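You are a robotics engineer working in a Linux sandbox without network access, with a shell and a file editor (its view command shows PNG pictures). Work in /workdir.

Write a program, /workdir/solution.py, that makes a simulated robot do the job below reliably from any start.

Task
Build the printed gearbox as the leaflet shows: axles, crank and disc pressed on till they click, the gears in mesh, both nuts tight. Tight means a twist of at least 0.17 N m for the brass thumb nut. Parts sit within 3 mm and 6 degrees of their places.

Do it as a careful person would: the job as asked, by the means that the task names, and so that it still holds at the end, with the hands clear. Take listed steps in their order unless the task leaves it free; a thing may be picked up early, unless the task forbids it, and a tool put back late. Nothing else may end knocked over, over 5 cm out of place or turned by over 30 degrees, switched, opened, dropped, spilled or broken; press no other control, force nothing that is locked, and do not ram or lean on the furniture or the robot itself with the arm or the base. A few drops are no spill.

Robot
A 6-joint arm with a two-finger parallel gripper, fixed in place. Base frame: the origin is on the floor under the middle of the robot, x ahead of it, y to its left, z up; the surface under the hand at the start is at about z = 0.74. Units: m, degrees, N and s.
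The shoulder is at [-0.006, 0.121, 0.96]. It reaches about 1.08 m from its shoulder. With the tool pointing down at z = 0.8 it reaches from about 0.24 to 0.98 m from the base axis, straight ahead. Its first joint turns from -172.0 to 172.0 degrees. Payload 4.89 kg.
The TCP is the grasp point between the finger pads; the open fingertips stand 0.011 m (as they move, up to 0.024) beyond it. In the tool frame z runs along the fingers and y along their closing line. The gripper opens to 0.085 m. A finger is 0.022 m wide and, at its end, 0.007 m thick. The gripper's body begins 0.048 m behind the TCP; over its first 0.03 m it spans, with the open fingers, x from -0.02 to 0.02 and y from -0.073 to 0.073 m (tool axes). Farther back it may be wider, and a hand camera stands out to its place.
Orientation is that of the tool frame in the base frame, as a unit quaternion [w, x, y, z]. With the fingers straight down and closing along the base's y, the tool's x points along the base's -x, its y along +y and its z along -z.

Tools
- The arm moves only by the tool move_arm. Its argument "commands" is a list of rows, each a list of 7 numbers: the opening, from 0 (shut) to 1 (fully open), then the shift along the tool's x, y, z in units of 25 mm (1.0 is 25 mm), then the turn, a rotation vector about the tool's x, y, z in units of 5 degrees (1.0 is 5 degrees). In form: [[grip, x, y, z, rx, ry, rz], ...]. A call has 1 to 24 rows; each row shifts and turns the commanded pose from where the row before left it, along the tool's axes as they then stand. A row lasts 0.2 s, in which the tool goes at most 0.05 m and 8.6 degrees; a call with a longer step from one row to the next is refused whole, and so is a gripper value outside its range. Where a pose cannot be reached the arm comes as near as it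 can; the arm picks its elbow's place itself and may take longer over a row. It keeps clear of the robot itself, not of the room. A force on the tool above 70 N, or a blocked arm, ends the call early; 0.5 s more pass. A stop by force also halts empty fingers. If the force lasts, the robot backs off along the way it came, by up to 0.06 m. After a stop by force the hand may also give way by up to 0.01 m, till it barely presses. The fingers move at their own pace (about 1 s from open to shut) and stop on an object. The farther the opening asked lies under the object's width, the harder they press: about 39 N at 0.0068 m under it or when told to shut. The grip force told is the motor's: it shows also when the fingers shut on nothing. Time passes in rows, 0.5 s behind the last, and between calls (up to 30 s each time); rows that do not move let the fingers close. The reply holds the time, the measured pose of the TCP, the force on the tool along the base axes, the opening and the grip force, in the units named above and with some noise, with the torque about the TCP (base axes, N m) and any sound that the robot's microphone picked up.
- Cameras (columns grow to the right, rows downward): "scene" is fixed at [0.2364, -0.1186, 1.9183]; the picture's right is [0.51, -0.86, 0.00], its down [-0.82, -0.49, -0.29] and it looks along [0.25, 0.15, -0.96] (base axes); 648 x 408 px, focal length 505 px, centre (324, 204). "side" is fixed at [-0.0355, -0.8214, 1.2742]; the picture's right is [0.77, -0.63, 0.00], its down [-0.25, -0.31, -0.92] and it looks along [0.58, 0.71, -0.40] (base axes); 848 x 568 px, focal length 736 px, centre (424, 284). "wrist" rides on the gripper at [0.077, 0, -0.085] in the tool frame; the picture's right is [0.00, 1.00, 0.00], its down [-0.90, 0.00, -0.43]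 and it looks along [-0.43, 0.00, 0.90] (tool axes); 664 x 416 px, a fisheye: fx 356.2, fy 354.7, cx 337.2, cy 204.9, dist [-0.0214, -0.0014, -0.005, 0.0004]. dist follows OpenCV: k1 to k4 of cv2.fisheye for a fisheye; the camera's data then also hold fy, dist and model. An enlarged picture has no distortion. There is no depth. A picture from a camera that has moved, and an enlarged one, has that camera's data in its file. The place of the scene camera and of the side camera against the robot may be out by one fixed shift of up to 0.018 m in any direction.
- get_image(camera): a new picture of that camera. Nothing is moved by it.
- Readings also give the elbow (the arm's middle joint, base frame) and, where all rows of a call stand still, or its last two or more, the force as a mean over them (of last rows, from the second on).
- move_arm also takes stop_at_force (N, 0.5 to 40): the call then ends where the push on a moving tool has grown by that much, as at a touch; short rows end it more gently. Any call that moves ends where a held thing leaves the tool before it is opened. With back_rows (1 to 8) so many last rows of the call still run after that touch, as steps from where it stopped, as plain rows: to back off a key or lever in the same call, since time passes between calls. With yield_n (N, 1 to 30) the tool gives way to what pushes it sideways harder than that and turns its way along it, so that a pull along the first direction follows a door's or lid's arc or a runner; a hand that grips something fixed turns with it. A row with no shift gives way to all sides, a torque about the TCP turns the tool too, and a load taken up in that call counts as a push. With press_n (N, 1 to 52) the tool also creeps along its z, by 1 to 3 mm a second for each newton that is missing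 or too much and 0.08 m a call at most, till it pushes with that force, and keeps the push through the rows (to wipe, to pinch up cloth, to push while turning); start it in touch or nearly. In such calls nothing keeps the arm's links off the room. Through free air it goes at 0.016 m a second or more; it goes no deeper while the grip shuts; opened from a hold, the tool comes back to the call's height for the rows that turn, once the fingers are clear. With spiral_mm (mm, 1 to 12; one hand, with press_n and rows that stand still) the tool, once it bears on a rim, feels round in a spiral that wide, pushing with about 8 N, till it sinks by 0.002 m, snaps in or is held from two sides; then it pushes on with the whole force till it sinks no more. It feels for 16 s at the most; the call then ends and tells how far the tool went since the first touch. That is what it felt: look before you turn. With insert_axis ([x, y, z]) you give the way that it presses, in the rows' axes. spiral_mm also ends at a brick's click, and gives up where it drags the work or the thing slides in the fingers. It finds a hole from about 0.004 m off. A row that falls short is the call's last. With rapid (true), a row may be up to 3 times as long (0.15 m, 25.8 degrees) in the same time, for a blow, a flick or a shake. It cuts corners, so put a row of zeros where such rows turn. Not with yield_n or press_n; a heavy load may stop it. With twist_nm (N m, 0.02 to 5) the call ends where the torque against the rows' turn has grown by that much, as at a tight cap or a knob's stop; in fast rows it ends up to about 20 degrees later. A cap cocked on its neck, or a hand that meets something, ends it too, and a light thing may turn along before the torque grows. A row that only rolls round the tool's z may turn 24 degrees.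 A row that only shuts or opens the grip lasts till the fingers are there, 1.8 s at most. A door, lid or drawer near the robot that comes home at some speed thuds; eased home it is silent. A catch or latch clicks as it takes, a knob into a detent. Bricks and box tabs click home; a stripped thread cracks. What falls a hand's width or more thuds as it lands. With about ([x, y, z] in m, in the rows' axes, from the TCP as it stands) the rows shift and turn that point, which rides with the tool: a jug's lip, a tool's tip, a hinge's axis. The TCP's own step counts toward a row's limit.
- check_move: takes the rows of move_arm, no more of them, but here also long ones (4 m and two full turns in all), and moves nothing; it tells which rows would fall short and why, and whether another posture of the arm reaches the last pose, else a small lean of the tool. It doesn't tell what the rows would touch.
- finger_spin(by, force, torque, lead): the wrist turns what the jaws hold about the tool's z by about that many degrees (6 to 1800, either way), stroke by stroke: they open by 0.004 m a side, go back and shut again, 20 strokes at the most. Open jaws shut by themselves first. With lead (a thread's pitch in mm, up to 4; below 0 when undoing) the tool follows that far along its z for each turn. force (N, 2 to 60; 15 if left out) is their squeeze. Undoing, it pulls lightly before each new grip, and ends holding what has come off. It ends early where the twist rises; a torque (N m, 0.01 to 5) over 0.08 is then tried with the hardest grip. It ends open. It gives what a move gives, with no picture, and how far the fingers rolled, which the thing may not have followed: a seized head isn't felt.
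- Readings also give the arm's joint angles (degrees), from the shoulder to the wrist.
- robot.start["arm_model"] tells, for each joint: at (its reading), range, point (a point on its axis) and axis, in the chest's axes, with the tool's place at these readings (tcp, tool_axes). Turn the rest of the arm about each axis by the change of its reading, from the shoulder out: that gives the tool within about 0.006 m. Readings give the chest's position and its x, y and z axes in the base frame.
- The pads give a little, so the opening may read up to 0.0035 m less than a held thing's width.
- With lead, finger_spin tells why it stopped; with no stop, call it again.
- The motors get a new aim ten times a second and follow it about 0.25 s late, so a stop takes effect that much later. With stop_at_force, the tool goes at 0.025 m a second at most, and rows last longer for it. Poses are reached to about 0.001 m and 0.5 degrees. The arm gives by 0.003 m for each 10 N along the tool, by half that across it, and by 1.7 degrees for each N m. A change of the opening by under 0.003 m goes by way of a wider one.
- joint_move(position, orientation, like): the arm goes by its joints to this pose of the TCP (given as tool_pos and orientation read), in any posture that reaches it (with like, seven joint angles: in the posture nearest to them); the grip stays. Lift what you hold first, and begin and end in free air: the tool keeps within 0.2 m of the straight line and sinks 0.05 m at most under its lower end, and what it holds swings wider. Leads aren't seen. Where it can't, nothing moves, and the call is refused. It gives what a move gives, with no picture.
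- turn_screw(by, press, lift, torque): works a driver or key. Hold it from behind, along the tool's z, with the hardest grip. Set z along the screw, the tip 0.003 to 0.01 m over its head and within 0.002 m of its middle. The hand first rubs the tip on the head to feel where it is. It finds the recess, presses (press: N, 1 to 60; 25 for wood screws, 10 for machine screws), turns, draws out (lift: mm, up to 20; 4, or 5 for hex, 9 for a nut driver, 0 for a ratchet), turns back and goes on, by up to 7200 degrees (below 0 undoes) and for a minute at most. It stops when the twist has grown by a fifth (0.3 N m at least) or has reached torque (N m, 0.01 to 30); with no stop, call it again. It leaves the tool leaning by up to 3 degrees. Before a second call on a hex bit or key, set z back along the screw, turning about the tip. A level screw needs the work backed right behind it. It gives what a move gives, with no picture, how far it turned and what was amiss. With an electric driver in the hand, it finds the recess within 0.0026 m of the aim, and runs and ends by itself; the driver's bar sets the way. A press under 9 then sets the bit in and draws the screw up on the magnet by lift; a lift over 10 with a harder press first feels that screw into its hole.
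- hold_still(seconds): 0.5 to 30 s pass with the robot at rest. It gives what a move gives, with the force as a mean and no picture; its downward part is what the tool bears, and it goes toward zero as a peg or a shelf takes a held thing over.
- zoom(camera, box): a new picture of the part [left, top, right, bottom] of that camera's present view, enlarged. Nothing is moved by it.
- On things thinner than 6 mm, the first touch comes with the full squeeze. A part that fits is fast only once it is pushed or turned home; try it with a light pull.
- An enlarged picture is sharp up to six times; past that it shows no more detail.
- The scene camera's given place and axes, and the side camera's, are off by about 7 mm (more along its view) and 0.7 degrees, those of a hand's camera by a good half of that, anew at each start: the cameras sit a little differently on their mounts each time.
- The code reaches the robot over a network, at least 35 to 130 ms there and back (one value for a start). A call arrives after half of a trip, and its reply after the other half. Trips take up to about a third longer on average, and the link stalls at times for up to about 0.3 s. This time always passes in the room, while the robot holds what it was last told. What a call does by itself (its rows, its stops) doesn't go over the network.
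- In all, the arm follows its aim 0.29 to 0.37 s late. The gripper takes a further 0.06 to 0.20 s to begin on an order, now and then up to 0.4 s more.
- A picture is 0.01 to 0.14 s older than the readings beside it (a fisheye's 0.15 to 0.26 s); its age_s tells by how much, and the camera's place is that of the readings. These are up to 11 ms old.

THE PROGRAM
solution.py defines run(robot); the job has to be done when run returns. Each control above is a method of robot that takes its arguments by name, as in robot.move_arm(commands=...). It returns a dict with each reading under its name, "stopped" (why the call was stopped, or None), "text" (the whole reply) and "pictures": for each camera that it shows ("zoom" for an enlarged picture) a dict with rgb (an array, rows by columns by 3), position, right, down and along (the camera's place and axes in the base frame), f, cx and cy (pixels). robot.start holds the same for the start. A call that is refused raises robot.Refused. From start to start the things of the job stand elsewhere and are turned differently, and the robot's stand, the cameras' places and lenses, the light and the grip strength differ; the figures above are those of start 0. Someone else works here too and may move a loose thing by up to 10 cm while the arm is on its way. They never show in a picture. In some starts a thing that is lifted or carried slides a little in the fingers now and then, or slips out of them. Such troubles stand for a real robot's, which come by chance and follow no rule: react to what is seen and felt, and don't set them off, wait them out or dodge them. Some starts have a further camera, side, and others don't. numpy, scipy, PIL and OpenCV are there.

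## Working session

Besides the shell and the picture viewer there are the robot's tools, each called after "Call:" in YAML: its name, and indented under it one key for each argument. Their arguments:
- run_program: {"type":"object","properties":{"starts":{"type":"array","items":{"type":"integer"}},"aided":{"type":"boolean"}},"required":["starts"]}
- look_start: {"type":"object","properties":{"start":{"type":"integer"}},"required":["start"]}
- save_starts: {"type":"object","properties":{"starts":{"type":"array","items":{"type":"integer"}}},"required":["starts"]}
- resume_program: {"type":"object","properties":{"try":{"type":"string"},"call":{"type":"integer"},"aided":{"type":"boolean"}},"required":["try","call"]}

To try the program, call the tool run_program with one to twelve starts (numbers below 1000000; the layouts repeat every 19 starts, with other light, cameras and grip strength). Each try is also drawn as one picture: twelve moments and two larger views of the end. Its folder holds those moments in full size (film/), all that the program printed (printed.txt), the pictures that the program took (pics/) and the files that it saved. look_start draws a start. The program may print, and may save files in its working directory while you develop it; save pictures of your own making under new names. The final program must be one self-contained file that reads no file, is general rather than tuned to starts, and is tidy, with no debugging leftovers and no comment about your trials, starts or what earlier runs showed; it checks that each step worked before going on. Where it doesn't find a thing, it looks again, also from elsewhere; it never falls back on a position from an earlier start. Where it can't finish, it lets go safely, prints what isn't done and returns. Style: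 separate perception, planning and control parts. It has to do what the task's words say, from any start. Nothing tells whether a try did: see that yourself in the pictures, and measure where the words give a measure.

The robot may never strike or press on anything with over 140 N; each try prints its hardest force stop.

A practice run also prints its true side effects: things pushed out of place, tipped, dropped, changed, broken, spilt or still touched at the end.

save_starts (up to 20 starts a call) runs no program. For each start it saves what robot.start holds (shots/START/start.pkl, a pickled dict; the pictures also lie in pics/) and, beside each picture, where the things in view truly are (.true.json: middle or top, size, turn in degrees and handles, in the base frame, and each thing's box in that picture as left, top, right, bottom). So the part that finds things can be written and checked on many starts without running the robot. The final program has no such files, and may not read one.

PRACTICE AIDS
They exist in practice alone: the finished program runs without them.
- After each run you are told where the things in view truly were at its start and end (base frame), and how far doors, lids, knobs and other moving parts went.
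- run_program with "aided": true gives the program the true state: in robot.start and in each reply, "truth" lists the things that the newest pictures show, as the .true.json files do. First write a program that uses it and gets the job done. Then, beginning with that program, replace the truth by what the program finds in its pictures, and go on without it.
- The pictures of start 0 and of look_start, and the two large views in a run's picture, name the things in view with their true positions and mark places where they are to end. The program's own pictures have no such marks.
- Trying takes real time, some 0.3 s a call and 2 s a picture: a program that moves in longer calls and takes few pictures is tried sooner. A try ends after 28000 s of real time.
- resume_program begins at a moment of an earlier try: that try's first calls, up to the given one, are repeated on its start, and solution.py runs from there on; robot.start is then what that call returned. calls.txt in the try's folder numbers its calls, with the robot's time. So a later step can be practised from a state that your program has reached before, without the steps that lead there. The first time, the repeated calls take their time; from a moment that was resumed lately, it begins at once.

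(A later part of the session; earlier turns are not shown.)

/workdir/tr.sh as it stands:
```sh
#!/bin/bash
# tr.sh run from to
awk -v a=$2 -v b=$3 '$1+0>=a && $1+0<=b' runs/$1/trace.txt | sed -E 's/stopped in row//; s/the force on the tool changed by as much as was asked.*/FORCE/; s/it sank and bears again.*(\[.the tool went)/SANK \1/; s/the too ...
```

Call:
run_program:
  starts: [1,5,6,79,14,11,9,16]
  aided: true

```text
start 1: the program ran to its end; ended at 508 s after 269 calls; force stops 0; side effects: none; picture: runs/025_start1/film.png
truly, at the start (base frame, m): gearbox base middle [0.584, 0.17, 0.785], turned -14.0 degrees; short spacer middle [0.756, 0.275, 0.744], turned -75.0 degrees; medium spacer middle [0.643, 0.639, 0.749], turned 138.0 degrees; long spacer middle [0.902, 0.464, 0.753], turned 113.0 degrees; medium spacer middle [0.793, 0.284, 0.749], turned -6.0 degrees; short spacer middle [0.475, 0.469, 0.744], turned -60.0 degrees; orange tall pinion middle [0.659, -0.039, 0.779], turned -105.0 degrees; blue double gear middle [0.927, -0.163, 0.749], turned -10.0 degrees; green double gear middle [0.482, -0.02, 0.749], turned 12.0 degrees; red output gear middle [0.699, -0.194, 0.765], turned -168.0 degrees; bridge bar middle [0.778, -0.135, 0.762], turned -90.0 degrees; bridge pillar middle [0.838, 0.602, 0.763], turned 173.0 degrees; bridge pillar middle [0.604, 0.522, 0.769], turned -150.0 degrees; steel axle middle [0.766, 0.545, 0.781], turned -90.0 degrees; steel axle middle [0.766, 0.485, 0.781], turned -90.0 degrees; steel axle middle [0.766, 0.425, 0.781], turned -90.0 degrees
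truly, at the end (base frame, m): gearbox base middle [0.584, 0.17, 0.785], turned -14.0 degrees; short spacer middle [0.756, 0.275, 0.744], turned -75.0 degrees; medium spacer middle [0.643, 0.639, 0.749], turned 138.0 degrees; long spacer middle [0.902, 0.464, 0.753], turned 113.0 degrees; medium spacer middle [0.793, 0.284, 0.749], turned -6.0 degrees; short spacer middle [0.475, 0.469, 0.744], turned -60.0 degrees; orange tall pinion middle [0.659, -0.039, 0.779], turned -105.0 degrees; blue double gear middle [0.927, -0.163, 0.749], turned -10.0 degrees; green double gear middle [0.482, -0.02, 0.749], turned 12.0 degrees; red output gear middle [0.699, -0.194, 0.765], turned -168.0 degrees; bridge bar middle [0.778, -0.135, 0.762], turned -90.0 degrees; bridge pillar middle [0.838, 0.602, 0.763], turned 173.0 degrees; bridge pillar middle [0.603, 0.522, 0.769], turned -150.0 degrees; steel axle middle [0.603, 0.165, 0.783], turned -134.0 degrees; steel axle middle [0.565, 0.174, 0.783], turned -138.0 degrees; steel axle middle [0.527, 0.184, 0.783], turned -119.0 degrees
120 INDUCED DROP axle row 13 of 15
126 the axle at x = -58 mm: it slipped out of the fingers
350 INDUCED DROP axle 12 mm aside
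354 the axle at x = 58 mm: it slipped out of the fingers
508 Stopped: short build done
508 Not done: the short spacer at x = -19 mm, the medium spacer at x = 19 mm, the long spacer at x = 58 mm, the pinion at x = -58 mm, the blue gear at x = -19 mm, the green gear at x = 19 mm, the output gear at x = 58 mm, the pillar at x = -104 mm, the pillar at x = 104 mm, the medium spacer at x = -19 mm, the short spacer at x = 19 mm, the bridge bar at x = 0 mm, the thumb nut at x = -104 mm, the thumb nut at x = 104 mm, the crank at x = -58 mm, the disc at x = 58 mm

start 5: the program ran to its end; ended at 1313 s after 536 calls; force stops 0; side effects: none; picture: runs/025_start5/film.png
truly, at the start (base frame, m): gearbox base middle [0.539, -0.282, 0.785], turned -34.0 degrees; short spacer middle [0.823, -0.349, 0.75], turned -27.0 degrees; medium spacer middle [0.609, -0.103, 0.749], turned -92.0 degrees; long spacer middle [0.785, -0.4, 0.753], turned 6.0 degrees; medium spacer middle [0.773, 0.012, 0.749], turned -137.0 degrees; short spacer middle [0.967, -0.393, 0.744], turned -134.0 degrees; orange tall pinion middle [0.558, -0.713, 0.773], turned -55.0 degrees; blue double gear middle [0.216, -0.684, 0.749], turned 140.0 degrees; green double gear middle [0.669, -0.489, 0.749], turned 169.0 degrees; red output gear middle [0.301, -0.443, 0.759], turned 95.0 degrees; bridge bar middle [0.49, -0.681, 0.762], turned -135.0 degrees; bridge pillar middle [0.705, -0.08, 0.763], turned -38.0 degrees; bridge pillar middle [0.841, -0.094, 0.769], turned -62.0 degrees; steel axle middle [0.962, -0.192, 0.781], turned -135.0 degrees; steel axle middle [0.92, -0.234, 0.781], turned -135.0 degrees; steel axle middle [0.878, -0.276, 0.781], turned -135.0 degrees
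truly, at the end (base frame, m): gearbox base middle [0.537, -0.281, 0.785], turned -34.0 degrees; short spacer middle [0.823, -0.349, 0.75], turned -27.0 degrees; medium spacer middle [0.609, -0.103, 0.749], turned -92.0 degrees; long spacer middle [0.785, -0.4, 0.753], turned 6.0 degrees; medium spacer middle [0.773, 0.012, 0.749], turned -137.0 degrees; short spacer middle [0.967, -0.393, 0.744], turned -134.0 degrees; orange tall pinion middle [0.558, -0.713, 0.773], turned -55.0 degrees; blue double gear middle [0.216, -0.684, 0.749], turned 140.0 degrees; green double gear middle [0.669, -0.489, 0.749], turned 169.0 degrees; red output gear middle [0.301, -0.443, 0.759], turned 95.0 degrees; bridge bar middle [0.49, -0.681, 0.762], turned -135.0 degrees; bridge pillar middle [0.705, -0.08, 0.763], turned -38.0 degrees; bridge pillar middle [0.841, -0.094, 0.769], turned -62.0 degrees; steel axle middle [0.962, -0.192, 0.781], turned -135.0 degrees; steel axle middle [0.521, -0.271, 0.766], turned -122.0 degrees; steel axle middle [0.512, -0.286, 0.766], turned 58.0 degrees
118 INDUCED DROP axle 6 mm aside
121 the axle at x = -58 mm: it slipped out of the fingers
259 INDUCED DROP axle row 10 of 17
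264 the axle at x = -19 mm: it slipped out of the fingers
401 the axle at x = -19 mm: it did not click
822 the axle at x = -19 mm: it did not click
1186 the axle at x = -19 mm: the fingers did not shut on it as they should
1261 the axle at x = -19 mm: it is no longer where it was
1313 Stopped: time cap
1313 Not done: the axle at x = -19 mm, the axle at x = 19 mm, the axle at x = 58 mm, the short spacer at x = -19 mm, the medium spacer at x = 19 mm, the long spacer at x = 58 mm, the pinion at x = -58 mm, the blue gear at x = -19 mm, the green gear at x = 19 mm, the output gear at x = 58 mm, the pillar at x = -104 mm, the pillar at x = 104 mm, the medium spacer at x = -19 mm, the short spacer at x = 19 mm, the bridge bar at x = 0 mm, the thumb nut at x = -104 mm, the thumb nut at x = 104 mm, the crank at x = -58 mm, the disc at x = 58 mm

start 6: the program ran to its end; ended at 1028 s after 540 calls; force stops 0; side effects: none; picture: runs/025_start6/film.png
truly, at the start (base frame, m): gearbox base middle [0.752, 0.272, 0.785], turned 22.0 degrees; short spacer middle [0.562, 0.626, 0.744], turned 81.0 degrees; medium spacer middle [0.506, 0.718, 0.749], turned 31.0 degrees; long spacer middle [0.331, 0.59, 0.753], turned -176.0 degrees; medium spacer middle [0.681, 0.407, 0.749], turned 168.0 degrees; short spacer middle [0.55, 0.209, 0.744], turned -14.0 degrees; orange tall pinion middle [0.963, 0.023, 0.779], turned -134.0 degrees; blue double gear middle [0.782, -0.094, 0.749], turned 23.0 degrees; green double gear middle [0.606, 0.135, 0.749], turned 31.0 degrees; red output gear middle [0.851, 0.159, 0.765], turned 69.0 degrees; bridge bar middle [0.964, 0.136, 0.762], turned -45.0 degrees; bridge pillar middle [0.623, 0.541, 0.763], turned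 11.0 degrees; bridge pillar middle [0.38, 0.477, 0.769], turned 114.0 degrees; steel axle middle [0.474, 0.609, 0.781], turned -45.0 degrees; steel axle middle [0.517, 0.566, 0.781], turned -45.0 degrees; steel axle middle [0.559, 0.524, 0.781], turned -45.0 degrees
truly, at the end (base frame, m): gearbox base middle [0.752, 0.271, 0.785], turned 22.0 degrees; short spacer middle [0.562, 0.626, 0.744], turned 81.0 degrees; medium spacer middle [0.506, 0.718, 0.749], turned 31.0 degrees; long spacer middle [0.331, 0.59, 0.753], turned -176.0 degrees; medium spacer middle [0.681, 0.407, 0.749], turned 168.0 degrees; short spacer middle [0.55, 0.209, 0.744], turned -14.0 degrees; orange tall pinion middle [0.963, 0.023, 0.779], turned -134.0 degrees; blue double gear middle [0.782, -0.094, 0.749], turned 23.0 degrees; green double gear middle [0.606, 0.135, 0.749], turned 31.0 degrees; red output gear middle [0.851, 0.159, 0.765], turned 69.0 degrees; bridge bar middle [0.964, 0.136, 0.762], turned -45.0 degrees; bridge pillar middle [0.623, 0.541, 0.763], turned 11.0 degrees; bridge pillar middle [0.379, 0.477, 0.769], turned 114.0 degrees; steel axle middle [0.77, 0.278, 0.783], turned -67.0 degrees; steel axle middle [0.806, 0.293, 0.783], turned -133.0 degrees; steel axle middle [0.734, 0.264, 0.783], turned -95.0 degrees
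144 INDUCED DROP axle row 4 of 16
148 the axle at x = -19 mm: it slipped out of the fingers
248 the axle at x = -19 mm: it slipped out of the fingers
416 INDUCED DROP axle 2 mm aside
420 the axle at x = 19 mm: it slipped out of the fingers
612 the axle at x = 58 mm: it is no longer where it was
733 the axle at x = 58 mm: it slipped out of the fingers
840 INDUCED DROP axle 1 mm aside
844 the axle at x = 58 mm: it slipped out of the fingers
1028 Stopped: short build done
1028 Not done: the short spacer at x = -19 mm, the medium spacer at x = 19 mm, the long spacer at x = 58 mm, the pinion at x = -58 mm, the blue gear at x = -19 mm, the green gear at x = 19 mm, the output gear at x = 58 mm, the pillar at x = -104 mm, the pillar at x = 104 mm, the medium spacer at x = -19 mm, the short spacer at x = 19 mm, the bridge bar at x = 0 mm, the thumb nut at x = -104 mm, the thumb nut at x = 104 mm, the crank at x = -58 mm, the disc at x = 58 mm

start 79: the program ran to its end; ended at 1173 s after 567 calls; force stops 0; side effects: none; picture: runs/025_start79/film.png
truly, at the start (base frame, m): gearbox base middle [0.612, 0.013, 0.785], turned -90.0 degrees; short spacer middle [0.619, 0.508, 0.744], turned 105.0 degrees; medium spacer middle [0.539, 0.097, 0.749], turned -27.0 degrees; long spacer middle [0.597, 0.416, 0.759], turned 74.0 degrees; medium spacer middle [0.516, -0.092, 0.749], turned 41.0 degrees; short spacer middle [0.464, 0.134, 0.744], turned -91.0 degrees; orange tall pinion middle [0.538, 0.003, 0.773], turned -4.0 degrees; blue double gear middle [0.91, -0.262, 0.749], turned -42.0 degrees; green double gear middle [0.715, 0.081, 0.749], turned 34.0 degrees; red output gear middle [0.457, -0.172, 0.759], turned 99.0 degrees; bridge bar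 middle [0.728, -0.285, 0.762], turned -90.0 degrees; bridge pillar middle [0.773, 0.357, 0.763], turned 120.0 degrees; bridge pillar middle [0.72, 0.239, 0.769], turned 17.0 degrees; steel axle middle [0.693, 0.404, 0.781], turned -91.0 degrees; steel axle middle [0.692, 0.344, 0.781], turned -91.0 degrees; steel axle middle [0.691, 0.284, 0.781], turned -91.0 degrees
truly, at the end (base frame, m): gearbox base middle [0.608, 0.009, 0.785], turned -91.0 degrees; short spacer middle [0.619, 0.508, 0.744], turned 105.0 degrees; medium spacer middle [0.539, 0.097, 0.749], turned -27.0 degrees; long spacer middle [0.597, 0.416, 0.759], turned 74.0 degrees; medium spacer middle [0.516, -0.092, 0.749], turned 41.0 degrees; short spacer middle [0.464, 0.134, 0.744], turned -91.0 degrees; orange tall pinion middle [0.538, 0.003, 0.773], turned -4.0 degrees; blue double gear middle [0.91, -0.262, 0.749], turned -42.0 degrees; green double gear middle [0.715, 0.081, 0.749], turned 34.0 degrees; red output gear middle [0.457, -0.172, 0.759], turned 99.0 degrees; bridge bar middle [0.728, -0.285, 0.762], turned -90.0 degrees; bridge pillar middle [0.773, 0.357, 0.763], turned 120.0 degrees; bridge pillar middle [0.72, 0.239, 0.769], turned 17.0 degrees; steel axle middle [0.607, -0.049, 0.783], turned 122.0 degrees; steel axle middle [0.608, -0.01, 0.783], turned 162.0 degrees; steel axle middle [0.608, 0.029, 0.783], turned 99.0 degrees
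117 INDUCED DROP axle 1 mm aside
121 the axle at x = -58 mm: it slipped out of the fingers
256 the axle at x = -58 mm: it did not click
384 the axle at x = -58 mm: it did not click
534 INDUCED DROP axle 11 mm aside
537 the axle at x = -19 mm: it slipped out of the fingers
694 INDUCED DROP axle 19 mm aside
698 the axle at x = 19 mm: it slipped out of the fingers
844 INDUCED DROP axle row 10 of 22
850 the axle at x = 58 mm: it slipped out of the fingers
989 the axle at x = 58 mm: it did not click
1128 the axle at x = 58 mm: it stuck 8 mm above its place
1172 Stopped: short build done
1172 Not done: the short spacer at x = -19 mm, the medium spacer at x = 19 mm, the long spacer at x = 58 mm, the pinion at x = -58 mm, the blue gear at x = -19 mm, the green gear at x = 19 mm, the output gear at x = 58 mm, the pillar at x = -104 mm, the pillar at x = 104 mm, the medium spacer at x = -19 mm, the short spacer at x = 19 mm, the bridge bar at x = 0 mm, the thumb nut at x = -104 mm, the thumb nut at x = 104 mm, the crank at x = -58 mm, the disc at x = 58 mm

start 14: the program ran to its end; ended at 553 s after 293 calls; force stops 0; side effects: none; picture: runs/025_start14/film.png
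truly, at the start (base frame, m): gearbox base middle [0.686, 0.098, 0.785], turned -90.0 degrees; short spacer middle [0.585, 0.408, 0.75], turned -175.0 degrees; medium spacer middle [0.771, 0.546, 0.755], turned 126.0 degrees; long spacer middle [0.78, 0.595, 0.753], turned 32.0 degrees; medium spacer middle [0.981, 0.376, 0.749], turned -94.0 degrees; short spacer middle [0.721, 0.417, 0.75], turned -148.0 degrees; orange tall pinion middle [0.667, -0.065, 0.779], turned -52.0 degrees; blue double gear middle [0.703, -0.275, 0.755], turned -90.0 degrees; green double gear middle [0.52, -0.075, 0.749], turned -109.0 degrees; red output gear middle [0.522, -0.258, 0.759], turned 81.0 degrees; bridge bar middle [0.778, -0.185, 0.762], turned -90.0 degrees; bridge pillar middle [0.922, 0.371, 0.763], turned 100.0 degrees; bridge pillar middle [0.631, 0.283, 0.769], turned -70.0 degrees; steel axle middle [0.748, 0.507, 0.781], turned -89.0 degrees; steel axle middle [0.75, 0.447, 0.781], turned -89.0 degrees; steel axle middle [0.751, 0.387, 0.781], turned -89.0 degrees
truly, at the end (base frame, m): gearbox base middle [0.686, 0.098, 0.785], turned -90.0 degrees; short spacer middle [0.585, 0.408, 0.75], turned -175.0 degrees; medium spacer middle [0.771, 0.546, 0.755], turned 126.0 degrees; long spacer middle [0.78, 0.595, 0.753], turned 32.0 degrees; medium spacer middle [0.981, 0.376, 0.749], turned -94.0 degrees; short spacer middle [0.721, 0.417, 0.75], turned -148.0 degrees; orange tall pinion middle [0.667, -0.065, 0.779], turned -52.0 degrees; blue double gear middle [0.703, -0.275, 0.755], turned -90.0 degrees; green double gear middle [0.52, -0.075, 0.749], turned -109.0 degrees; red output gear middle [0.522, -0.258, 0.759], turned 81.0 degrees; bridge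 bar middle [0.778, -0.185, 0.762], turned -90.0 degrees; bridge pillar middle [0.922, 0.371, 0.763], turned 100.0 degrees; bridge pillar middle [0.631, 0.283, 0.769], turned -70.0 degrees; steel axle middle [0.686, 0.039, 0.783], turned -79.0 degrees; steel axle middle [0.686, 0.078, 0.783], turned 34.0 degrees; steel axle middle [0.686, 0.117, 0.783], turned 166.0 degrees
104 INDUCED DROP axle 11 mm aside
108 the axle at x = -58 mm: it slipped out of the fingers
283 INDUCED DROP axle 2 mm aside
287 the axle at x = 19 mm: it slipped out of the fingers
415 INDUCED DROP axle row 8 of 24
419 the axle at x = 58 mm: it slipped out of the fingers
553 Stopped: short build done
553 Not done: the short spacer at x = -19 mm, the medium spacer at x = 19 mm, the long spacer at x = 58 mm, the pinion at x = -58 mm, the blue gear at x = -19 mm, the green gear at x = 19 mm, the output gear at x = 58 mm, the pillar at x = -104 mm, the pillar at x = 104 mm, the medium spacer at x = -19 mm, the short spacer at x = 19 mm, the bridge bar at x = 0 mm, the thumb nut at x = -104 mm, the thumb nut at x = 104 mm, the crank at x = -58 mm, the disc at x = 58 mm

start 11: the program ran to its end; ended at 1057 s after 434 calls; force stops 0; side effects: none; picture: runs/025_start11/film.png
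truly, at the start (base frame, m): gearbox base middle [0.479, -0.024, 0.785], turned -5.0 degrees; short spacer middle [0.454, 0.255, 0.744], turned 94.0 degrees; medium spacer middle [0.563, 0.405, 0.755], turned -74.0 degrees; long spacer middle [0.722, 0.099, 0.753], turned -4.0 degrees; medium spacer middle [0.751, 0.035, 0.749], turned 120.0 degrees; short spacer middle [0.739, 0.141, 0.744], turned 25.0 degrees; orange tall pinion middle [0.831, -0.279, 0.773], turned 71.0 degrees; blue double gear middle [0.57, -0.171, 0.755], turned -47.0 degrees; green double gear middle [0.578, -0.309, 0.755], turned -102.0 degrees; red output gear middle [0.903, -0.224, 0.759], turned -25.0 degrees; bridge bar middle [0.728, -0.235, 0.762], turned -90.0 degrees; bridge pillar middle [0.677, 0.251, 0.769], turned 31.0 degrees; bridge pillar middle [0.606, 0.487, 0.769], turned 111.0 degrees; steel axle middle [0.716, 0.445, 0.781], turned -90.0 degrees; steel axle middle [0.716, 0.385, 0.781], turned -90.0 degrees; steel axle middle [0.716, 0.325, 0.781], turned -90.0 degrees
truly, at the end (base frame, m): gearbox base middle [0.478, -0.024, 0.785], turned -5.0 degrees; short spacer middle [0.454, 0.255, 0.744], turned 94.0 degrees; medium spacer middle [0.563, 0.405, 0.755], turned -74.0 degrees; long spacer middle [0.722, 0.099, 0.753], turned -4.0 degrees; medium spacer middle [0.751, 0.035, 0.749], turned 120.0 degrees; short spacer middle [0.739, 0.141, 0.744], turned 25.0 degrees; orange tall pinion middle [0.831, -0.279, 0.773], turned 71.0 degrees; blue double gear middle [0.57, -0.171, 0.755], turned -47.0 degrees; green double gear middle [0.578, -0.309, 0.755], turned -102.0 degrees; red output gear middle [0.903, -0.224, 0.759], turned -25.0 degrees; bridge bar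 middle [0.728, -0.235, 0.762], turned -90.0 degrees; bridge pillar middle [0.677, 0.252, 0.769], turned 31.0 degrees; bridge pillar middle [0.605, 0.488, 0.769], turned 111.0 degrees; steel axle middle [0.72, 0.29, 0.766], turned -176.0 degrees; steel axle middle [0.459, -0.022, 0.783], turned -111.0 degrees; steel axle middle [0.497, -0.025, 0.783], turned -30.0 degrees
116 INDUCED DROP axle 15 mm aside
119 the axle at x = -58 mm: it slipped out of the fingers
253 INDUCED DROP axle 2 mm aside
256 the axle at x = -19 mm: it slipped out of the fingers
379 INDUCED DROP axle row 5 of 22
383 the axle at x = 19 mm: it slipped out of the fingers
1056 Stopped: no axle was found
1056 Not done: the axle at x = 58 mm, the short spacer at x = -19 mm, the medium spacer at x = 19 mm, the long spacer at x = 58 mm, the pinion at x = -58 mm, the blue gear at x = -19 mm, the green gear at x = 19 mm, the output gear at x = 58 mm, the pillar at x = -104 mm, the pillar at x = 104 mm, the medium spacer at x = -19 mm, the short spacer at x = 19 mm, the bridge bar at x = 0 mm, the thumb nut at x = -104 mm, the thumb nut at x = 104 mm, the crank at x = -58 mm, the disc at x = 58 mm

start 9: the program ran to its end; ended at 330 s after 186 calls; force stops 0; side effects: none; picture: runs/025_start9/film.png
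truly, at the start (base frame, m): gearbox base middle [0.504, 0.052, 0.785], turned 63.0 degrees; short spacer middle [0.443, 0.493, 0.744], turned -179.0 degrees; medium spacer middle [0.635, 0.486, 0.755], turned 154.0 degrees; long spacer middle [0.45, 0.554, 0.753], turned -75.0 degrees; medium spacer middle [0.409, 0.341, 0.749], turned 146.0 degrees; short spacer middle [0.599, 0.377, 0.75], turned -84.0 degrees; orange tall pinion middle [0.746, -0.265, 0.773], turned -78.0 degrees; blue double gear middle [0.306, -0.234, 0.749], turned -119.0 degrees; green double gear middle [0.707, 0.027, 0.749], turned -105.0 degrees; red output gear middle [0.541, -0.239, 0.765], turned -114.0 degrees; bridge bar middle [0.678, -0.235, 0.762], turned -90.0 degrees; bridge pillar middle [0.625, 0.417, 0.769], turned -54.0 degrees; bridge pillar middle [0.422, 0.391, 0.763], turned -152.0 degrees; steel axle middle [0.666, 0.445, 0.781], turned -90.0 degrees; steel axle middle [0.666, 0.385, 0.781], turned -90.0 degrees; steel axle middle [0.666, 0.325, 0.781], turned -90.0 degrees
truly, at the end (base frame, m): gearbox base middle [0.503, 0.052, 0.785], turned 63.0 degrees; short spacer middle [0.443, 0.493, 0.744], turned -179.0 degrees; medium spacer middle [0.635, 0.486, 0.755], turned 154.0 degrees; long spacer middle [0.45, 0.554, 0.753], turned -75.0 degrees; medium spacer middle [0.409, 0.341, 0.749], turned 146.0 degrees; short spacer middle [0.599, 0.377, 0.75], turned -84.0 degrees; orange tall pinion middle [0.746, -0.265, 0.773], turned -78.0 degrees; blue double gear middle [0.306, -0.234, 0.749], turned -119.0 degrees; green double gear middle [0.707, 0.027, 0.749], turned -105.0 degrees; red output gear middle [0.541, -0.239, 0.765], turned -114.0 degrees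; bridge bar middle [0.678, -0.235, 0.762], turned -90.0 degrees; bridge pillar middle [0.625, 0.417, 0.769], turned -54.0 degrees; bridge pillar middle [0.422, 0.391, 0.763], turned -152.0 degrees; steel axle middle [0.53, 0.104, 0.783], turned -59.0 degrees; steel axle middle [0.512, 0.069, 0.783], turned -42.0 degrees; steel axle middle [0.494, 0.035, 0.783], turned -91.0 degrees
136 INDUCED DROP axle row 12 of 17
142 the axle at x = -19 mm: it slipped out of the fingers
330 Stopped: short build done
330 Not done: the short spacer at x = -19 mm, the medium spacer at x = 19 mm, the long spacer at x = 58 mm, the pinion at x = -58 mm, the blue gear at x = -19 mm, the green gear at x = 19 mm, the output gear at x = 58 mm, the pillar at x = -104 mm, the pillar at x = 104 mm, the medium spacer at x = -19 mm, the short spacer at x = 19 mm, the bridge bar at x = 0 mm, the thumb nut at x = -104 mm, the thumb nut at x = 104 mm, the crank at x = -58 mm, the disc at x = 58 mm

start 16: the program ran to its end; ended at 1313 s after 526 calls; force stops 0; side effects: none; picture: runs/025_start16/film.png
truly, at the start (base frame, m): gearbox base middle [0.47, 0.0, 0.785], turned -41.0 degrees; short spacer middle [0.365, 0.332, 0.744], turned 169.0 degrees; medium spacer middle [0.739, 0.082, 0.749], turned -163.0 degrees; long spacer middle [0.701, 0.175, 0.759], turned -74.0 degrees; medium spacer middle [0.592, 0.432, 0.755], turned 64.0 degrees; short spacer middle [0.877, 0.309, 0.744], turned -178.0 degrees; orange tall pinion middle [0.694, -0.08, 0.773], turned -105.0 degrees; blue double gear middle [0.419, -0.294, 0.749], turned -83.0 degrees; green double gear middle [0.588, -0.381, 0.755], turned -123.0 degrees; red output gear middle [0.825, -0.268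, 0.759], turned -46.0 degrees; bridge bar middle [0.678, -0.285, 0.762], turned -90.0 degrees; bridge pillar middle [0.54, 0.181, 0.769], turned -72.0 degrees; bridge pillar middle [0.643, 0.368, 0.769], turned -116.0 degrees; steel axle middle [0.674, 0.397, 0.781], turned -89.0 degrees; steel axle middle [0.675, 0.337, 0.781], turned -89.0 degrees; steel axle middle [0.676, 0.277, 0.781], turned -89.0 degrees
truly, at the end (base frame, m): gearbox base middle [0.469, 0.001, 0.785], turned -41.0 degrees; short spacer middle [0.365, 0.332, 0.744], turned 169.0 degrees; medium spacer middle [0.739, 0.082, 0.749], turned -163.0 degrees; long spacer middle [0.701, 0.175, 0.759], turned -74.0 degrees; medium spacer middle [0.592, 0.432, 0.755], turned 64.0 degrees; short spacer middle [0.877, 0.309, 0.744], turned -178.0 degrees; orange tall pinion middle [0.694, -0.08, 0.773], turned -105.0 degrees; blue double gear middle [0.419, -0.294, 0.749], turned -83.0 degrees; green double gear middle [0.588, -0.381, 0.755], turned -123.0 degrees; red output gear middle [0.825, -0.268, 0.759], turned -46.0 degrees; bridge bar middle [0.678, -0.285, 0.762], turned -90.0 degrees; bridge pillar middle [0.54, 0.181, 0.769], turned -72.0 degrees; bridge pillar middle [0.643, 0.368, 0.769], turned -116.0 degrees; steel axle middle [0.488, -0.003, 0.797], turned -133.0 degrees; steel axle middle [0.455, 0.013, 0.783], turned -145.0 degrees; steel axle middle [0.672, 0.265, 0.797], turned -74.0 degrees
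117 INDUCED DROP axle 13 mm aside
121 the axle at x = -58 mm: it slipped out of the fingers
243 INDUCED DROP axle row 3 of 17
247 the axle at x = -19 mm: it slipped out of the fingers
1004 INDUCED DROP axle 10 mm aside
1008 the axle at x = 19 mm: it slipped out of the fingers
1313 Stopped: time cap
1313 Not done: the axle at x = 19 mm, the axle at x = 58 mm, the short spacer at x = -19 mm, the medium spacer at x = 19 mm, the long spacer at x = 58 mm, the pinion at x = -58 mm, the blue gear at x = -19 mm, the green gear at x = 19 mm, the output gear at x = 58 mm, the pillar at x = -104 mm, the pillar at x = 104 mm, the medium spacer at x = -19 mm, the short spacer at x = 19 mm, the bridge bar at x = 0 mm, the thumb nut at x = -104 mm, the thumb nut at x = 104 mm, the crank at x = -58 mm, the disc at x = 58 mm
```

```bash
cd /workdir && cp final_a.py solution.py; grep -c leant runs/025_*/trace.txt; for k in 5 11 16; do echo "=== $k"; grep -E "fallen|!!|anyhow|TRUTH|resting|grip |shoving|dragging|ABSENT" runs/025_start$k/trace.txt | awk '{ if ($2=="TRUTH") {t=$0; next} if (t!="") {print t; t=""} print }' | sed -E 's/\[[0-9., ]+\] ([0-9]+x)/\1/; s/ +/ /g' | cut -c1-260; done
```

```text
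runs/025_start1/trace.txt:0
runs/025_start11/trace.txt:0
runs/025_start14/trace.txt:0
runs/025_start16/trace.txt:0
runs/025_start5/trace.txt:0
runs/025_start6/trace.txt:0
runs/025_start79/trace.txt:0
runs/025_start9/trace.txt:0
=== 5
 67.0 resting 62s medium spacer [ 609. -102. 748.] 0.96; pillar [706. -79. 762.] 0.96; bridge bar [ 491. -680. 761.] 0.96; thumb nut [826. 6. 745.] 0.94; pillar [841. -93. 768.] 0.94; thumb nut [ 987. -322. 745.] 0.94; medium spacer [774. 13. 748.] 0.94; disc 
 102.0 grip 0s pitch 0 yaw -30 held [ 0. 0. 69.] w 0.008 o 0.022 direct True cost 0.0
 117.5 !! INDUCED DROP axle 6 mm aside
 121.2 !! the axle at x = -58 mm: it slipped out of the fingers
 126.0 TRUTH [ 962. -192. 781.] t0 y-135.0; [ 920. -234. 781.] t0 y-135.0; [ 878. -276. 781.] t0 y-135.0
 166.8 fallen 4s [np.float64(1.3), np.float64(1.5), np.float64(2.5), np.float64(3.2), np.float64(1.5), np.float64(2.3), np.float64(1.6), np.float64(4.4), np.float64(1.2)] 9x axle [ 487. -254. 796.] 0.69; axle [ 487. -254. 796.] 0.69
 183.9 anyhow 5s axle [ 487.4 -254.1 760.1] yaw -188.6 tilt 0.1 m 0.86
 200.0 anyhow 4s axle [ 487.4 -253.8 760. ] yaw -188.6 tilt 0.1 m 0.81
 200.0 grip 10s pitch 0 yaw -54 held [ 8. -0. 69.] w 0.008 o 0.022 direct True cost 1.6
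 248.8 grip 0s pitch 0 yaw -30 held [ 0. 0. 69.] w 0.008 o 0.022 direct True cost 0.0
 259.0 !! INDUCED DROP axle row 10 of 17
 264.2 !! the axle at x = -19 mm: it slipped out of the fingers
 268.8 TRUTH [ 962. -192. 781.] t0 y-135.0; [ 920. -234. 781.] t0 y-135.0; [ 540. -263. 766.] t90 y-107.0
 308.0 fallen 6s [np.float64(3.0), np.float64(3.1), np.float64(2.7), np.float64(1.9), np.float64(2.6), np.float64(2.3), np.float64(2.4), np.float64(2.2), np.float64(2.1)] 11x axle [ 541. -261. 766.] 0.66 t89; axle [ 541. -261. 766.] 0.66 t88 | 1x axle [ 568. -
 326.9 anyhow 9s axle [ 573.7 -273.3 764.9] yaw -197.2 tilt 90.0 m 0.74
 343.0 grip 1s pitch 40 yaw -17 held [35.1 -0. 59. ] w 0.008 o 0.022 direct True cost 8.8
 363.1 TRUTH [ 962. -192. 781.] t0 y-135.0; [ 920. -234. 781.] t0 y-135.0; [ 522. -269. 808.] t180 y-116.0
 400.9 !! the axle at x = -19 mm: it did not click
 403.2 TRUTH [ 962. -192. 781.] t0 y-135.0; [ 920. -234. 781.] t0 y-135.0; [ 527. -273. 766.] t90 y-125.0
 442.7 fallen 6s [np.float64(2.1), np.float64(1.9), np.float64(0.6), np.float64(3.7), np.float64(2.0), np.float64(1.5), np.float64(1.5), np.float64(2.7), np.float64(1.0)] 15x axle [ 528. -272. 766.] 0.68 t90; axle [ 528. -272. 766.] 0.68 t90 | 3x axle [ 526. -
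 461.6 anyhow 7s axle [ 498.3 -252.9 763.6] yaw -34.7 tilt 91.3 m 0.79
 480.8 anyhow 6s axle [ 526.3 -272.3 759.8] yaw -213.8 tilt 37.0 m 0.30
 498.6 resting 11s 
 524.7 resting 16s 
 569.5 resting 41s 
 630.9 resting 37s 
 693.0 resting 33s 
 728.0 grip 0s pitch 0 yaw -30 held [-4. 0. 69.] w 0.008 o 0.022 direct True cost 0.8
 745.3 TRUTH [ 962. -192. 781.] t0 y-135.0; [ 522. -270. 809.] t0 y-139.0; [ 527. -273. 766.] t90 y-125.0
 822.3 !! the axle at x = -19 mm: it did not click
 824.5 TRUTH [ 962. -192. 781.] t0 y-135.0; [ 522. -270. 766.] t90 y-123.0; [ 517. -278. 766.] t90 y-121.0
 863.7 fallen 7s [np.float64(2.8), np.float64(2.6), np.float64(2.7), np.float64(2.3), np.float64(2.2), np.float64(1.5), np.float64(2.6), np.float64(2.8), np.float64(1.9)] 17x axle [ 521. -272. 770.] 0.65 t89; axle [ 520. -274. 768.] 0.64 t85 | 1x axle [ 533. -
 883.3 anyhow 9s axle [ 548.4 -293.9 764.9] yaw -211.0 tilt 90.0 m 0.61
 904.1 anyhow 7s axle [ 525.4 -273.7 759.1] yaw -214.8 tilt 40.2 m 0.44
 923.0 resting 16s 
 954.0 resting 16s 
 997.5 resting 32s 
 1057.2 resting 39s 
 1120.7 resting 38s 
 1164.0 anyhow 7s axle [ 548.4 -293.7 766.4] yaw -210.9 tilt 90.1 m 0.78
 1164.0 grip 2s pitch 16 yaw -211 held [-52.3 0. 37.7] w 0.008 o 0.022 direct True cost 10.7
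 1186.4 !! the axle at x = -19 mm: the fingers did not shut on it as they should
 1201.3 TRUTH [ 962. -192. 781.] t0 y-135.0; [ 521. -271. 766.] t90 y-122.0; [ 512. -286. 766.] t90 y58.0
 1224.3 fallen 5s [np.float64(1.4), np.float64(1.5), np.float64(1.3), np.float64(1.3), np.float64(2.4), np.float64(2.1), np.float64(1.8), np.float64(3.0), np.float64(2.4)] 2x axle [ 510. -291. 767.] 0.45 t89; axle [ 513. -285. 768.] 0.32 t88 | 3x axle [ 477. -
 1243.2 anyhow 7s axle [ 542.4 -303.7 764.9] yaw -211.7 tilt 90.0 m 0.73
 1261.3 anyhow 6s axle [ 525.1 -279. 750.8] yaw -204.9 tilt 43.8 m 0.36
 1261.3 !! the axle at x = -19 mm: it is no longer where it was
 1296.2 fallen 5s [np.float64(2.0), np.float64(2.2), np.float64(2.1), np.float64(3.1), np.float64(1.8), np.float64(1.7), np.float64(3.7), np.float64(1.1), np.float64(1.1)] 11x axle [ 523. -270. 767.] 0.70 t89; axle [ 523. -270. 767.] 0.70 t89 | 2x axle [ 528. 
 1312.7 !! Stopped: time cap
 1312.7 !! Not done: the axle at x = -19 mm, the axle at x = 19 mm, the axle at x = 58 mm, the short spacer at x = -19 mm, the medium spacer at x = 19 mm, the long spacer at x = 58 mm, the pinion at x = -58 mm, the blue gear at x = -19 mm, the green gear at x 
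=== 11
 70.0 resting 18s medium spacer [563. 405. 754.] 0.94; medium spacer [751. 35. 748.] 0.94; bridge bar [ 728. -235. 761.] 0.93; short spacer [454. 255. 743.] 0.93; thumb nut [825. 473. 744.] 0.92; disc [ 481. -122. 751.] 0.92; long spacer [722. 99. 752.] 0.92; 
 98.7 grip 0s pitch 0 yaw 15 held [ 0. 0. 69.] w 0.008 o 0.022 direct True cost 0.0
 115.6 !! INDUCED DROP axle 15 mm aside
 119.1 !! the axle at x = -58 mm: it slipped out of the fingers
 124.0 TRUTH [716. 445. 781.] t0 y-90.0; [716. 385. 781.] t0 y-90.0; [716. 325. 781.] t0 y-90.0
 169.7 fallen 6s [np.float64(2.7), np.float64(2.0), np.float64(3.3), np.float64(0.8), np.float64(2.2), np.float64(3.5), np.float64(3.2), np.float64(1.4), np.float64(3.4)] 6x axle [403. -16. 796.] 0.62; axle [403. -16. 796.] 0.62 | 1x axle [ 539. -123. 739.] 0.
 188.5 anyhow 5s axle [403.4 -15.4 760.9] yaw -80.7 tilt 0.2 m 0.85
 197.4 grip 1s pitch 0 yaw -30 held [ 0. 0. 71.] w 0.008 o 0.022 direct True cost 0.7
 235.8 grip 0s pitch 0 yaw 15 held [ 0. 0. 69.] w 0.008 o 0.022 direct True cost 0.0
 252.8 !! INDUCED DROP axle 2 mm aside
 256.5 !! the axle at x = -19 mm: it slipped out of the fingers
 261.2 TRUTH [716. 445. 781.] t0 y-90.0; [716. 385. 781.] t0 y-90.0; [ 453. -120. 744.] t90 y81.0
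 301.9 fallen 6s [np.float64(2.0), np.float64(2.3), np.float64(1.1), np.float64(2.3), np.float64(2.9), np.float64(3.8), np.float64(2.3), np.float64(2.3), np.float64(2.7)] 8x axle [ 434. -130. 758.] 0.53 t46; axle [ 434. -130. 758.] 0.52 t46 | 13x axle [ 468. -
 321.8 anyhow 1s axle [ 483.6 -123.9 742.7] yaw -189.2 tilt 90.0 m 0.61
 328.0 grip 0s pitch 0 yaw 15 held [ 0. 0. 69.] w 0.008 o 0.022 direct True cost 0.0
 363.6 TRUTH [716. 445. 781.] t0 y-90.0; [459. -22. 783.] t0 y-111.0; [ 453. -120. 744.] t90 y81.0
 368.4 grip 0s pitch 0 yaw 30 held [ 0. 0. 69.] w 0.008 o 0.022 direct True cost 0.0
 379.2 !! INDUCED DROP axle row 5 of 22
 383.3 !! the axle at x = 19 mm: it slipped out of the fingers
 388.0 TRUTH [720. 290. 766.] t90 y-176.0; [459. -22. 783.] t0 y-111.0; [ 453. -120. 744.] t90 y81.0
 429.6 fallen 6s [np.float64(1.4), np.float64(1.9), np.float64(1.8), np.float64(1.8), np.float64(1.0), np.float64(2.9), np.float64(2.3), np.float64(3.1), np.float64(2.6)] 13x axle [ 491. -170. 755.] 0.38 t56; axle [ 471. -171. 758.] 0.38 t53
 449.9 anyhow 1s axle [ 514.8 -153.3 732.8] yaw -138.5 tilt 44.0 m 0.08
 464.4 resting 14s 
 494.1 resting 18s 
 543.6 resting 40s 
 608.0 resting 40s 
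 671.8 resting 44s 
 710.1 grip 3s pitch 24 yaw -9 held [-47.2 0. 46.8] w 0.008 o 0.022 direct True cost 10.2
 749.2 TRUTH [720. 290. 766.] t90 y-176.0; [459. -22. 783.] t0 y-111.0; [497. -25. 783.] t180 y-30.0
 780.6 fallen 7s [np.float64(3.7), np.float64(4.1), np.float64(2.1), np.float64(0.3), np.float64(2.3), np.float64(1.3), np.float64(0.7), np.float64(1.3), np.float64(1.0)] 
 799.5 resting 15s 
 833.2 resting 19s axle [ 540. -128. 743.] 0.44 t90
 890.4 resting 43s 
 955.0 resting 46s 
 1020.6 resting 40s 
 1056.5 !! Stopped: no axle was found
 1056.5 !! Not done: the axle at x = 58 mm, the short spacer at x = -19 mm, the medium spacer at x = 19 mm, the long spacer at x = 58 mm, the pinion at x = -58 mm, the blue gear at x = -19 mm, the green gear at x = 19 mm, the output gear at x = 58 mm, the pill
=== 16
 73.1 resting 18s bridge bar [ 679. -286. 761.] 0.96; pillar [541. 180. 768.] 0.94; medium spacer [739. 81. 748.] 0.93; medium spacer [593. 431. 754.] 0.92; thumb nut [654. -14. 744.] 0.91; thumb nut [370. 206. 744.] 0.90; disc [ 422. -209. 751.] 0.90; long sp
 101.4 grip 0s pitch 0 yaw 15 held [ 0. 0. 69.] w 0.008 o 0.022 direct True cost 0.0
 117.2 !! INDUCED DROP axle 13 mm aside
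 120.7 !! the axle at x = -58 mm: it slipped out of the fingers
 125.3 TRUTH [674. 397. 781.] t0 y-89.0; [675. 337. 781.] t0 y-89.0; [676. 277. 781.] t0 y-89.0
 167.5 fallen 7s [np.float64(1.8), np.float64(2.4), np.float64(2.6), np.float64(2.3), np.float64(1.1), np.float64(3.5), np.float64(2.7), np.float64(2.4), np.float64(1.8)] 10x axle [437. 46. 795.] 0.75; axle [437. 46. 795.] 0.75
 187.5 anyhow 5s axle [437.3 46.4 760.7] yaw 53.1 tilt 0.2 m 0.90
 195.6 grip 1s pitch 0 yaw -15 held [ 0. 0. 71.] w 0.008 o 0.022 direct True cost 0.7
 232.8 grip 0s pitch 0 yaw 15 held [ 0. 0. 69.] w 0.008 o 0.022 direct True cost 0.0
 242.8 !! INDUCED DROP axle row 3 of 17
 246.6 !! the axle at x = -19 mm: it slipped out of the fingers
 251.1 TRUTH [674. 397. 781.] t0 y-89.0; [675. 337. 781.] t0 y-89.0; [672. 265. 797.] t0 y-74.0
 293.7 fallen 6s [np.float64(1.1), np.float64(3.0), np.float64(3.1), np.float64(1.2), np.float64(1.3), np.float64(1.9), np.float64(2.7), np.float64(1.9), np.float64(2.2)] 1x axle [683. 258. 775.] 0.36 t23
 313.0 anyhow 0s axle [691. 256.3 740.5] yaw -200.7 tilt 18.0 m 0.13
 324.7 resting 17s axle [678. 276. 780.] 0.46
 354.1 anyhow 0s axle [678.1 278.1 743. ] yaw 0.9 tilt 5.2 m 0.16
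 369.3 resting 19s axle [681. 282. 780.] 0.48
 433.1 resting 42s axle [677. 282. 780.] 0.44
 478.2 anyhow 0s axle [680.3 277.3 746. ] yaw 0.7 tilt 6.4 m 0.09
 507.4 resting 48s axle [677. 271. 780.] 0.48
 551.0 anyhow 0s axle [675.2 274.1 744.5] yaw 0.8 tilt 1.5 m 0.21
 579.5 resting 33s axle [676. 272. 780.] 0.51
 623.1 anyhow 0s axle [678.1 277.8 747.1] yaw 1.0 tilt 7.4 m 0.26
 626.7 grip 0s pitch 0 yaw 15 held [ 0. 0. 69.] w 0.008 o 0.022 direct True cost 0.0
 659.6 TRUTH [674. 397. 781.] t0 y-89.0; [455. 13. 783.] t0 y-145.0; [672. 265. 797.] t0 y-74.0
 689.6 fallen 6s [np.float64(1.7), np.float64(1.9), np.float64(1.0), np.float64(2.9), np.float64(1.9), np.float64(2.1), np.float64(2.8), np.float64(3.6), np.float64(1.2)] 
 711.1 resting 16s 
 742.2 resting 18s axle [638. 615. 743.] 0.46 t90
 793.6 resting 42s axle [677. 282. 780.] 0.44
 837.2 anyhow 0s axle [679. 275.6 746.9] yaw 0.7 tilt 7.2 m 0.09
 867.9 resting 40s axle [677. 271. 780.] 0.51
 913.0 anyhow 0s axle [676.6 275.1 743.2] yaw 0.9 tilt 2.8 m 0.22
 940.1 resting 39s axle [676. 273. 780.] 0.41
 983.7 anyhow 0s axle [678.1 273.9 742.5] yaw 1.0 tilt 3.2 m 0.19
 987.4 grip 0s pitch 0 yaw 15 held [ 0. 0. 69.] w 0.008 o 0.022 direct True cost 0.0
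 1004.3 !! INDUCED DROP axle 10 mm aside
 1008.0 !! the axle at x = 19 mm: it slipped out of the fingers
 1012.5 TRUTH [488. -3. 797.] t0 y-133.0; [455. 13. 783.] t0 y-145.0; [672. 265. 797.] t0 y-74.0
 1054.7 fallen 7s [np.float64(2.4), np.float64(1.2), np.float64(1.9), np.float64(2.6), np.float64(1.2), np.float64(1.3), np.float64(2.5), np.float64(3.9), np.float64(1.8)] 5x axle [489. -4. 795.] 0.71; axle [489. -4. 795.] 0.71
 1074.1 anyhow 8s axle [488.6 -3.3 760.6] yaw 73.2 tilt 0.2 m 0.88
 1093.3 resting 15s axle [680. 273. 780.] 0.56
 1120.7 anyhow 0s axle [681.7 276.9 744.8] yaw 1.0 tilt 4.8 m 0.13
 1136.2 resting 22s axle [677. 281. 780.] 0.59
 1171.8 anyhow 0s axle [678.9 275.3 745.1] yaw 0.7 tilt 6.3 m 0.10
 1200.3 resting 31s axle [677. 282. 780.] 0.44
 1243.9 anyhow 0s axle [682.7 282.3 748.4] yaw 0.6 tilt 7.8 m 0.14
 1271.4 resting 36s axle [677. 271. 780.] 0.50
 1313.2 !! Stopped: time cap
 1313.2 !! Not done: the axle at x = 19 mm, the axle at x = 58 mm, the short spacer at x = -19 mm, the medium spacer at x = 19 mm, the long spacer at x = 58 mm, the pinion at x = -58 mm, the blue gear at x = -19 mm, the green gear at x = 19 mm, the output gear
```

```bash
cd /workdir && ./tr.sh 025_start5 343 402 190 | grep -v "pic \|TRUTH\|send<travel" | sed 's/send<//; s/Mz [-0-9.]* //' ; echo; grep -E "!!|grip " runs/025_start79/trace.txt | cut -c1-130 | head -30
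```

```text
 343.0 fit axle [ 574. -273.3 764.9] yaw -197.2 tilt 90.0 m 0.84
 343.0 grip 1s pitch 40 yaw -17 held [35.1 -0. 59. ] w 0.008 o 0.022 direct True cost 8.8
 346.6 set_fingers [ 546.6 -257.8 868. ] F [-0.2, 0.5, -0.1] gap 0.0223 0.0 
 351.1 refit axle [ 507. -252.6 764.9] yaw -17.3 tilt 90.0 m 0.91 moved [-0.1 -0. 0. ]
 352.8 grasp [ 569.6 -272.4 787.6] F [-0.2, -0.7, 0.5] gap 0.0223 0.1 
 354.5 set_fingers [ 569.6 -272.4 787.6] F [-0.2, -0.6, -0.2] gap 0.0078 39.9 
 354.5 in hand axle moved [0.3 0.4 0.3] tilt 90.0 m 0.69 (was 0.91)
 356.1 fetch [ 569.4 -272.2 817.9] held@[-42.2 5.2 34.5] F [0.4, 1.0, -0.2] gap 0.0078 40.2 
 361.0 in hand axle moved [ 0. 0.1 -0.4] tilt 0.0 m 0.69 (was 0.69)
 361.0 base True base [ 538.9 -280.7 738.9] yaw -33.7 tilt 0.0 m 0.71
 363.1 sink [ 504.7 -256.2 838. ] held@[-19.9 1.5 11.7] F [0.6, 0.4, -1.0] gap 0.0078 39.9 
 363.1 in hand axle moved [0. 0.4 0.1] tilt 0.0 m 0.37 (was 0.69)
 363.1 in hand SWING axle SLID moved [-16.4 0.3 14.9] tilt 18.2 m 0.51 (was 0.69)
 363.1 base True base [ 538.9 -280.8 738.9] yaw -33.6 tilt 0.0 m 0.81
 365.2 sink [ 504.6 -257.8 852.3] held@[-19.3 0.3 18.2] F [0.0, 0.0, 0.1] gap 0.0078 39.9 
 366.6 sink [ 504.1 -257.3 849.7] held@[-20. 0.4 15.6] F [0.0, -0.4, -1.0] gap 0.0078 39.6 
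 369.5 lower [ 504.1 -257.8 830.7] held@[-19.6 0.2 -3.4] F [-1.3, 0.7, 0.3] gap 0.0078 39.8 12: FORCE
 372.2 sink [ 504.5 -258. 849.7] held@[-19. 0.3 15.7] F [-0.2, 0.4, 0.0] gap 0.0078 40.5 
 375.2 lower [ 504.4 -257.5 829.2] held@[-19.6 0.6 -4.9] F [0.4, -0.2, 0.6] gap 0.0078 39.8 12: FORCE
 389.1 lower [ 506.7 -257.2 822.5] held@[-16. 2. -11.] F [0.6, -0.9, 0.0] gap 0.0078 39.6 [': [0.0015, 0.0006, -0.006]'] 2: it sank and bears again, or is held from two sides; 
 390.5 lower [ 507. -257.7 821.7] held@[-15. 1.6 -11.6] F [0.8, -2.2, 1.3] gap 0.0078 39.8 4: FORCE
 392.0 fasten [ 508.8 -259.1 818.8] held@[-11.4 1.4 -14.1] F [9.5, -6.7, 15.9] gap 0.0078 39.7 
 393.2 fasten [ 507.4 -258.1 820.3] held@[-13.8 1.4 -12.8] F [6.3, -3.9, 7.1] gap 0.0078 39.9 
 395.3 set_fingers [ 507.4 -258.1 820.5] F [-0.3, 0.0, 0.3] gap 0.0175 0.1 
 397.2 rise [ 506. -255.4 877.6] F [-0.5, -0.3, -0.6] gap 0.0175 0.1 
 398.8 rise [ 506.1 -255.4 877.5] F [-0.4, 0.9, 0.4] gap 0.0175 0.1 
 400.9 set_fingers [ 506.1 -255.4 877.5] F [0.1, -0.4, 1.3] gap 0.0851 0.0 
 400.9 !! the axle at x = -19 mm: it did not click
 402.0 rise [ 506.1 -255.4 877.5] F [1.2, 0.0, 0.0] gap 0.0851 0.1 

   99.4  grip 0s pitch 0 yaw 15 held [ 0.  0. 69.] w 0.008 o 0.022 direct True cost 0.0
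  117.2 !! INDUCED DROP axle 1 mm aside
  120.7 !! the axle at x = -58 mm: it slipped out of the fingers
  202.2  grip 1s pitch 45 yaw -47 held [30.9 -0.  61.9] w 0.008 o 0.022 direct True cost 8.3
  256.0 !! the axle at x = -58 mm: it did not click
  340.8  grip 2s pitch 32 yaw -89 held [41.5 -0.  53.5] w 0.008 o 0.022 direct True cost 9.6
  384.4 !! the axle at x = -58 mm: it did not click
  465.6  grip 1s pitch 32 yaw -93 held [41.5  0.  53.5] w 0.008 o 0.022 direct True cost 9.6
  515.9  grip 0s pitch 0 yaw 15 held [ 0.  0. 69.] w 0.008 o 0.022 direct True cost 0.0
  533.7 !! INDUCED DROP axle 11 mm aside
  537.3 !! the axle at x = -19 mm: it slipped out of the fingers
  632.0  grip 0s pitch 0 yaw -6 held [ 0.1  0.1 69. ] w 0.008 o 0.022 direct True cost 0.0
  676.0  grip 0s pitch 0 yaw 15 held [ 0.  0. 69.] w 0.008 o 0.022 direct True cost 0.0
  693.6 !! INDUCED DROP axle 19 mm aside
  697.5 !! the axle at x = 19 mm: it slipped out of the fingers
  789.3  grip 1s pitch 0 yaw -62 held [ 4.   0.2 69. ] w 0.008 o 0.022 direct True cost 1.0
  833.2  grip 0s pitch 0 yaw 15 held [ 0.  0. 69.] w 0.008 o 0.022 direct True cost 0.0
  844.3 !! INDUCED DROP axle row 10 of 22
  849.5 !! the axle at x = 58 mm: it slipped out of the fingers
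  935.1  grip 5s pitch 40 yaw 78 held [35.1 -0.  59. ] w 0.008 o 0.015 direct True cost 11.9
  988.6 !! the axle at x = 58 mm: it did not click
 1076.2  grip 4s pitch 8 yaw -89 held [-55.5  -0.   30. ] w 0.008 o 0.022 direct True cost 13.7
 1127.5 !! the axle at x = 58 mm: it stuck 8 mm above its place
 1172.5 !! Stopped: short build done
 1172.5 !! Not done: the short spacer at x = -19 mm, the medium spacer at x = 19 mm, the long spacer at x = 58 mm, the pinion at x
```

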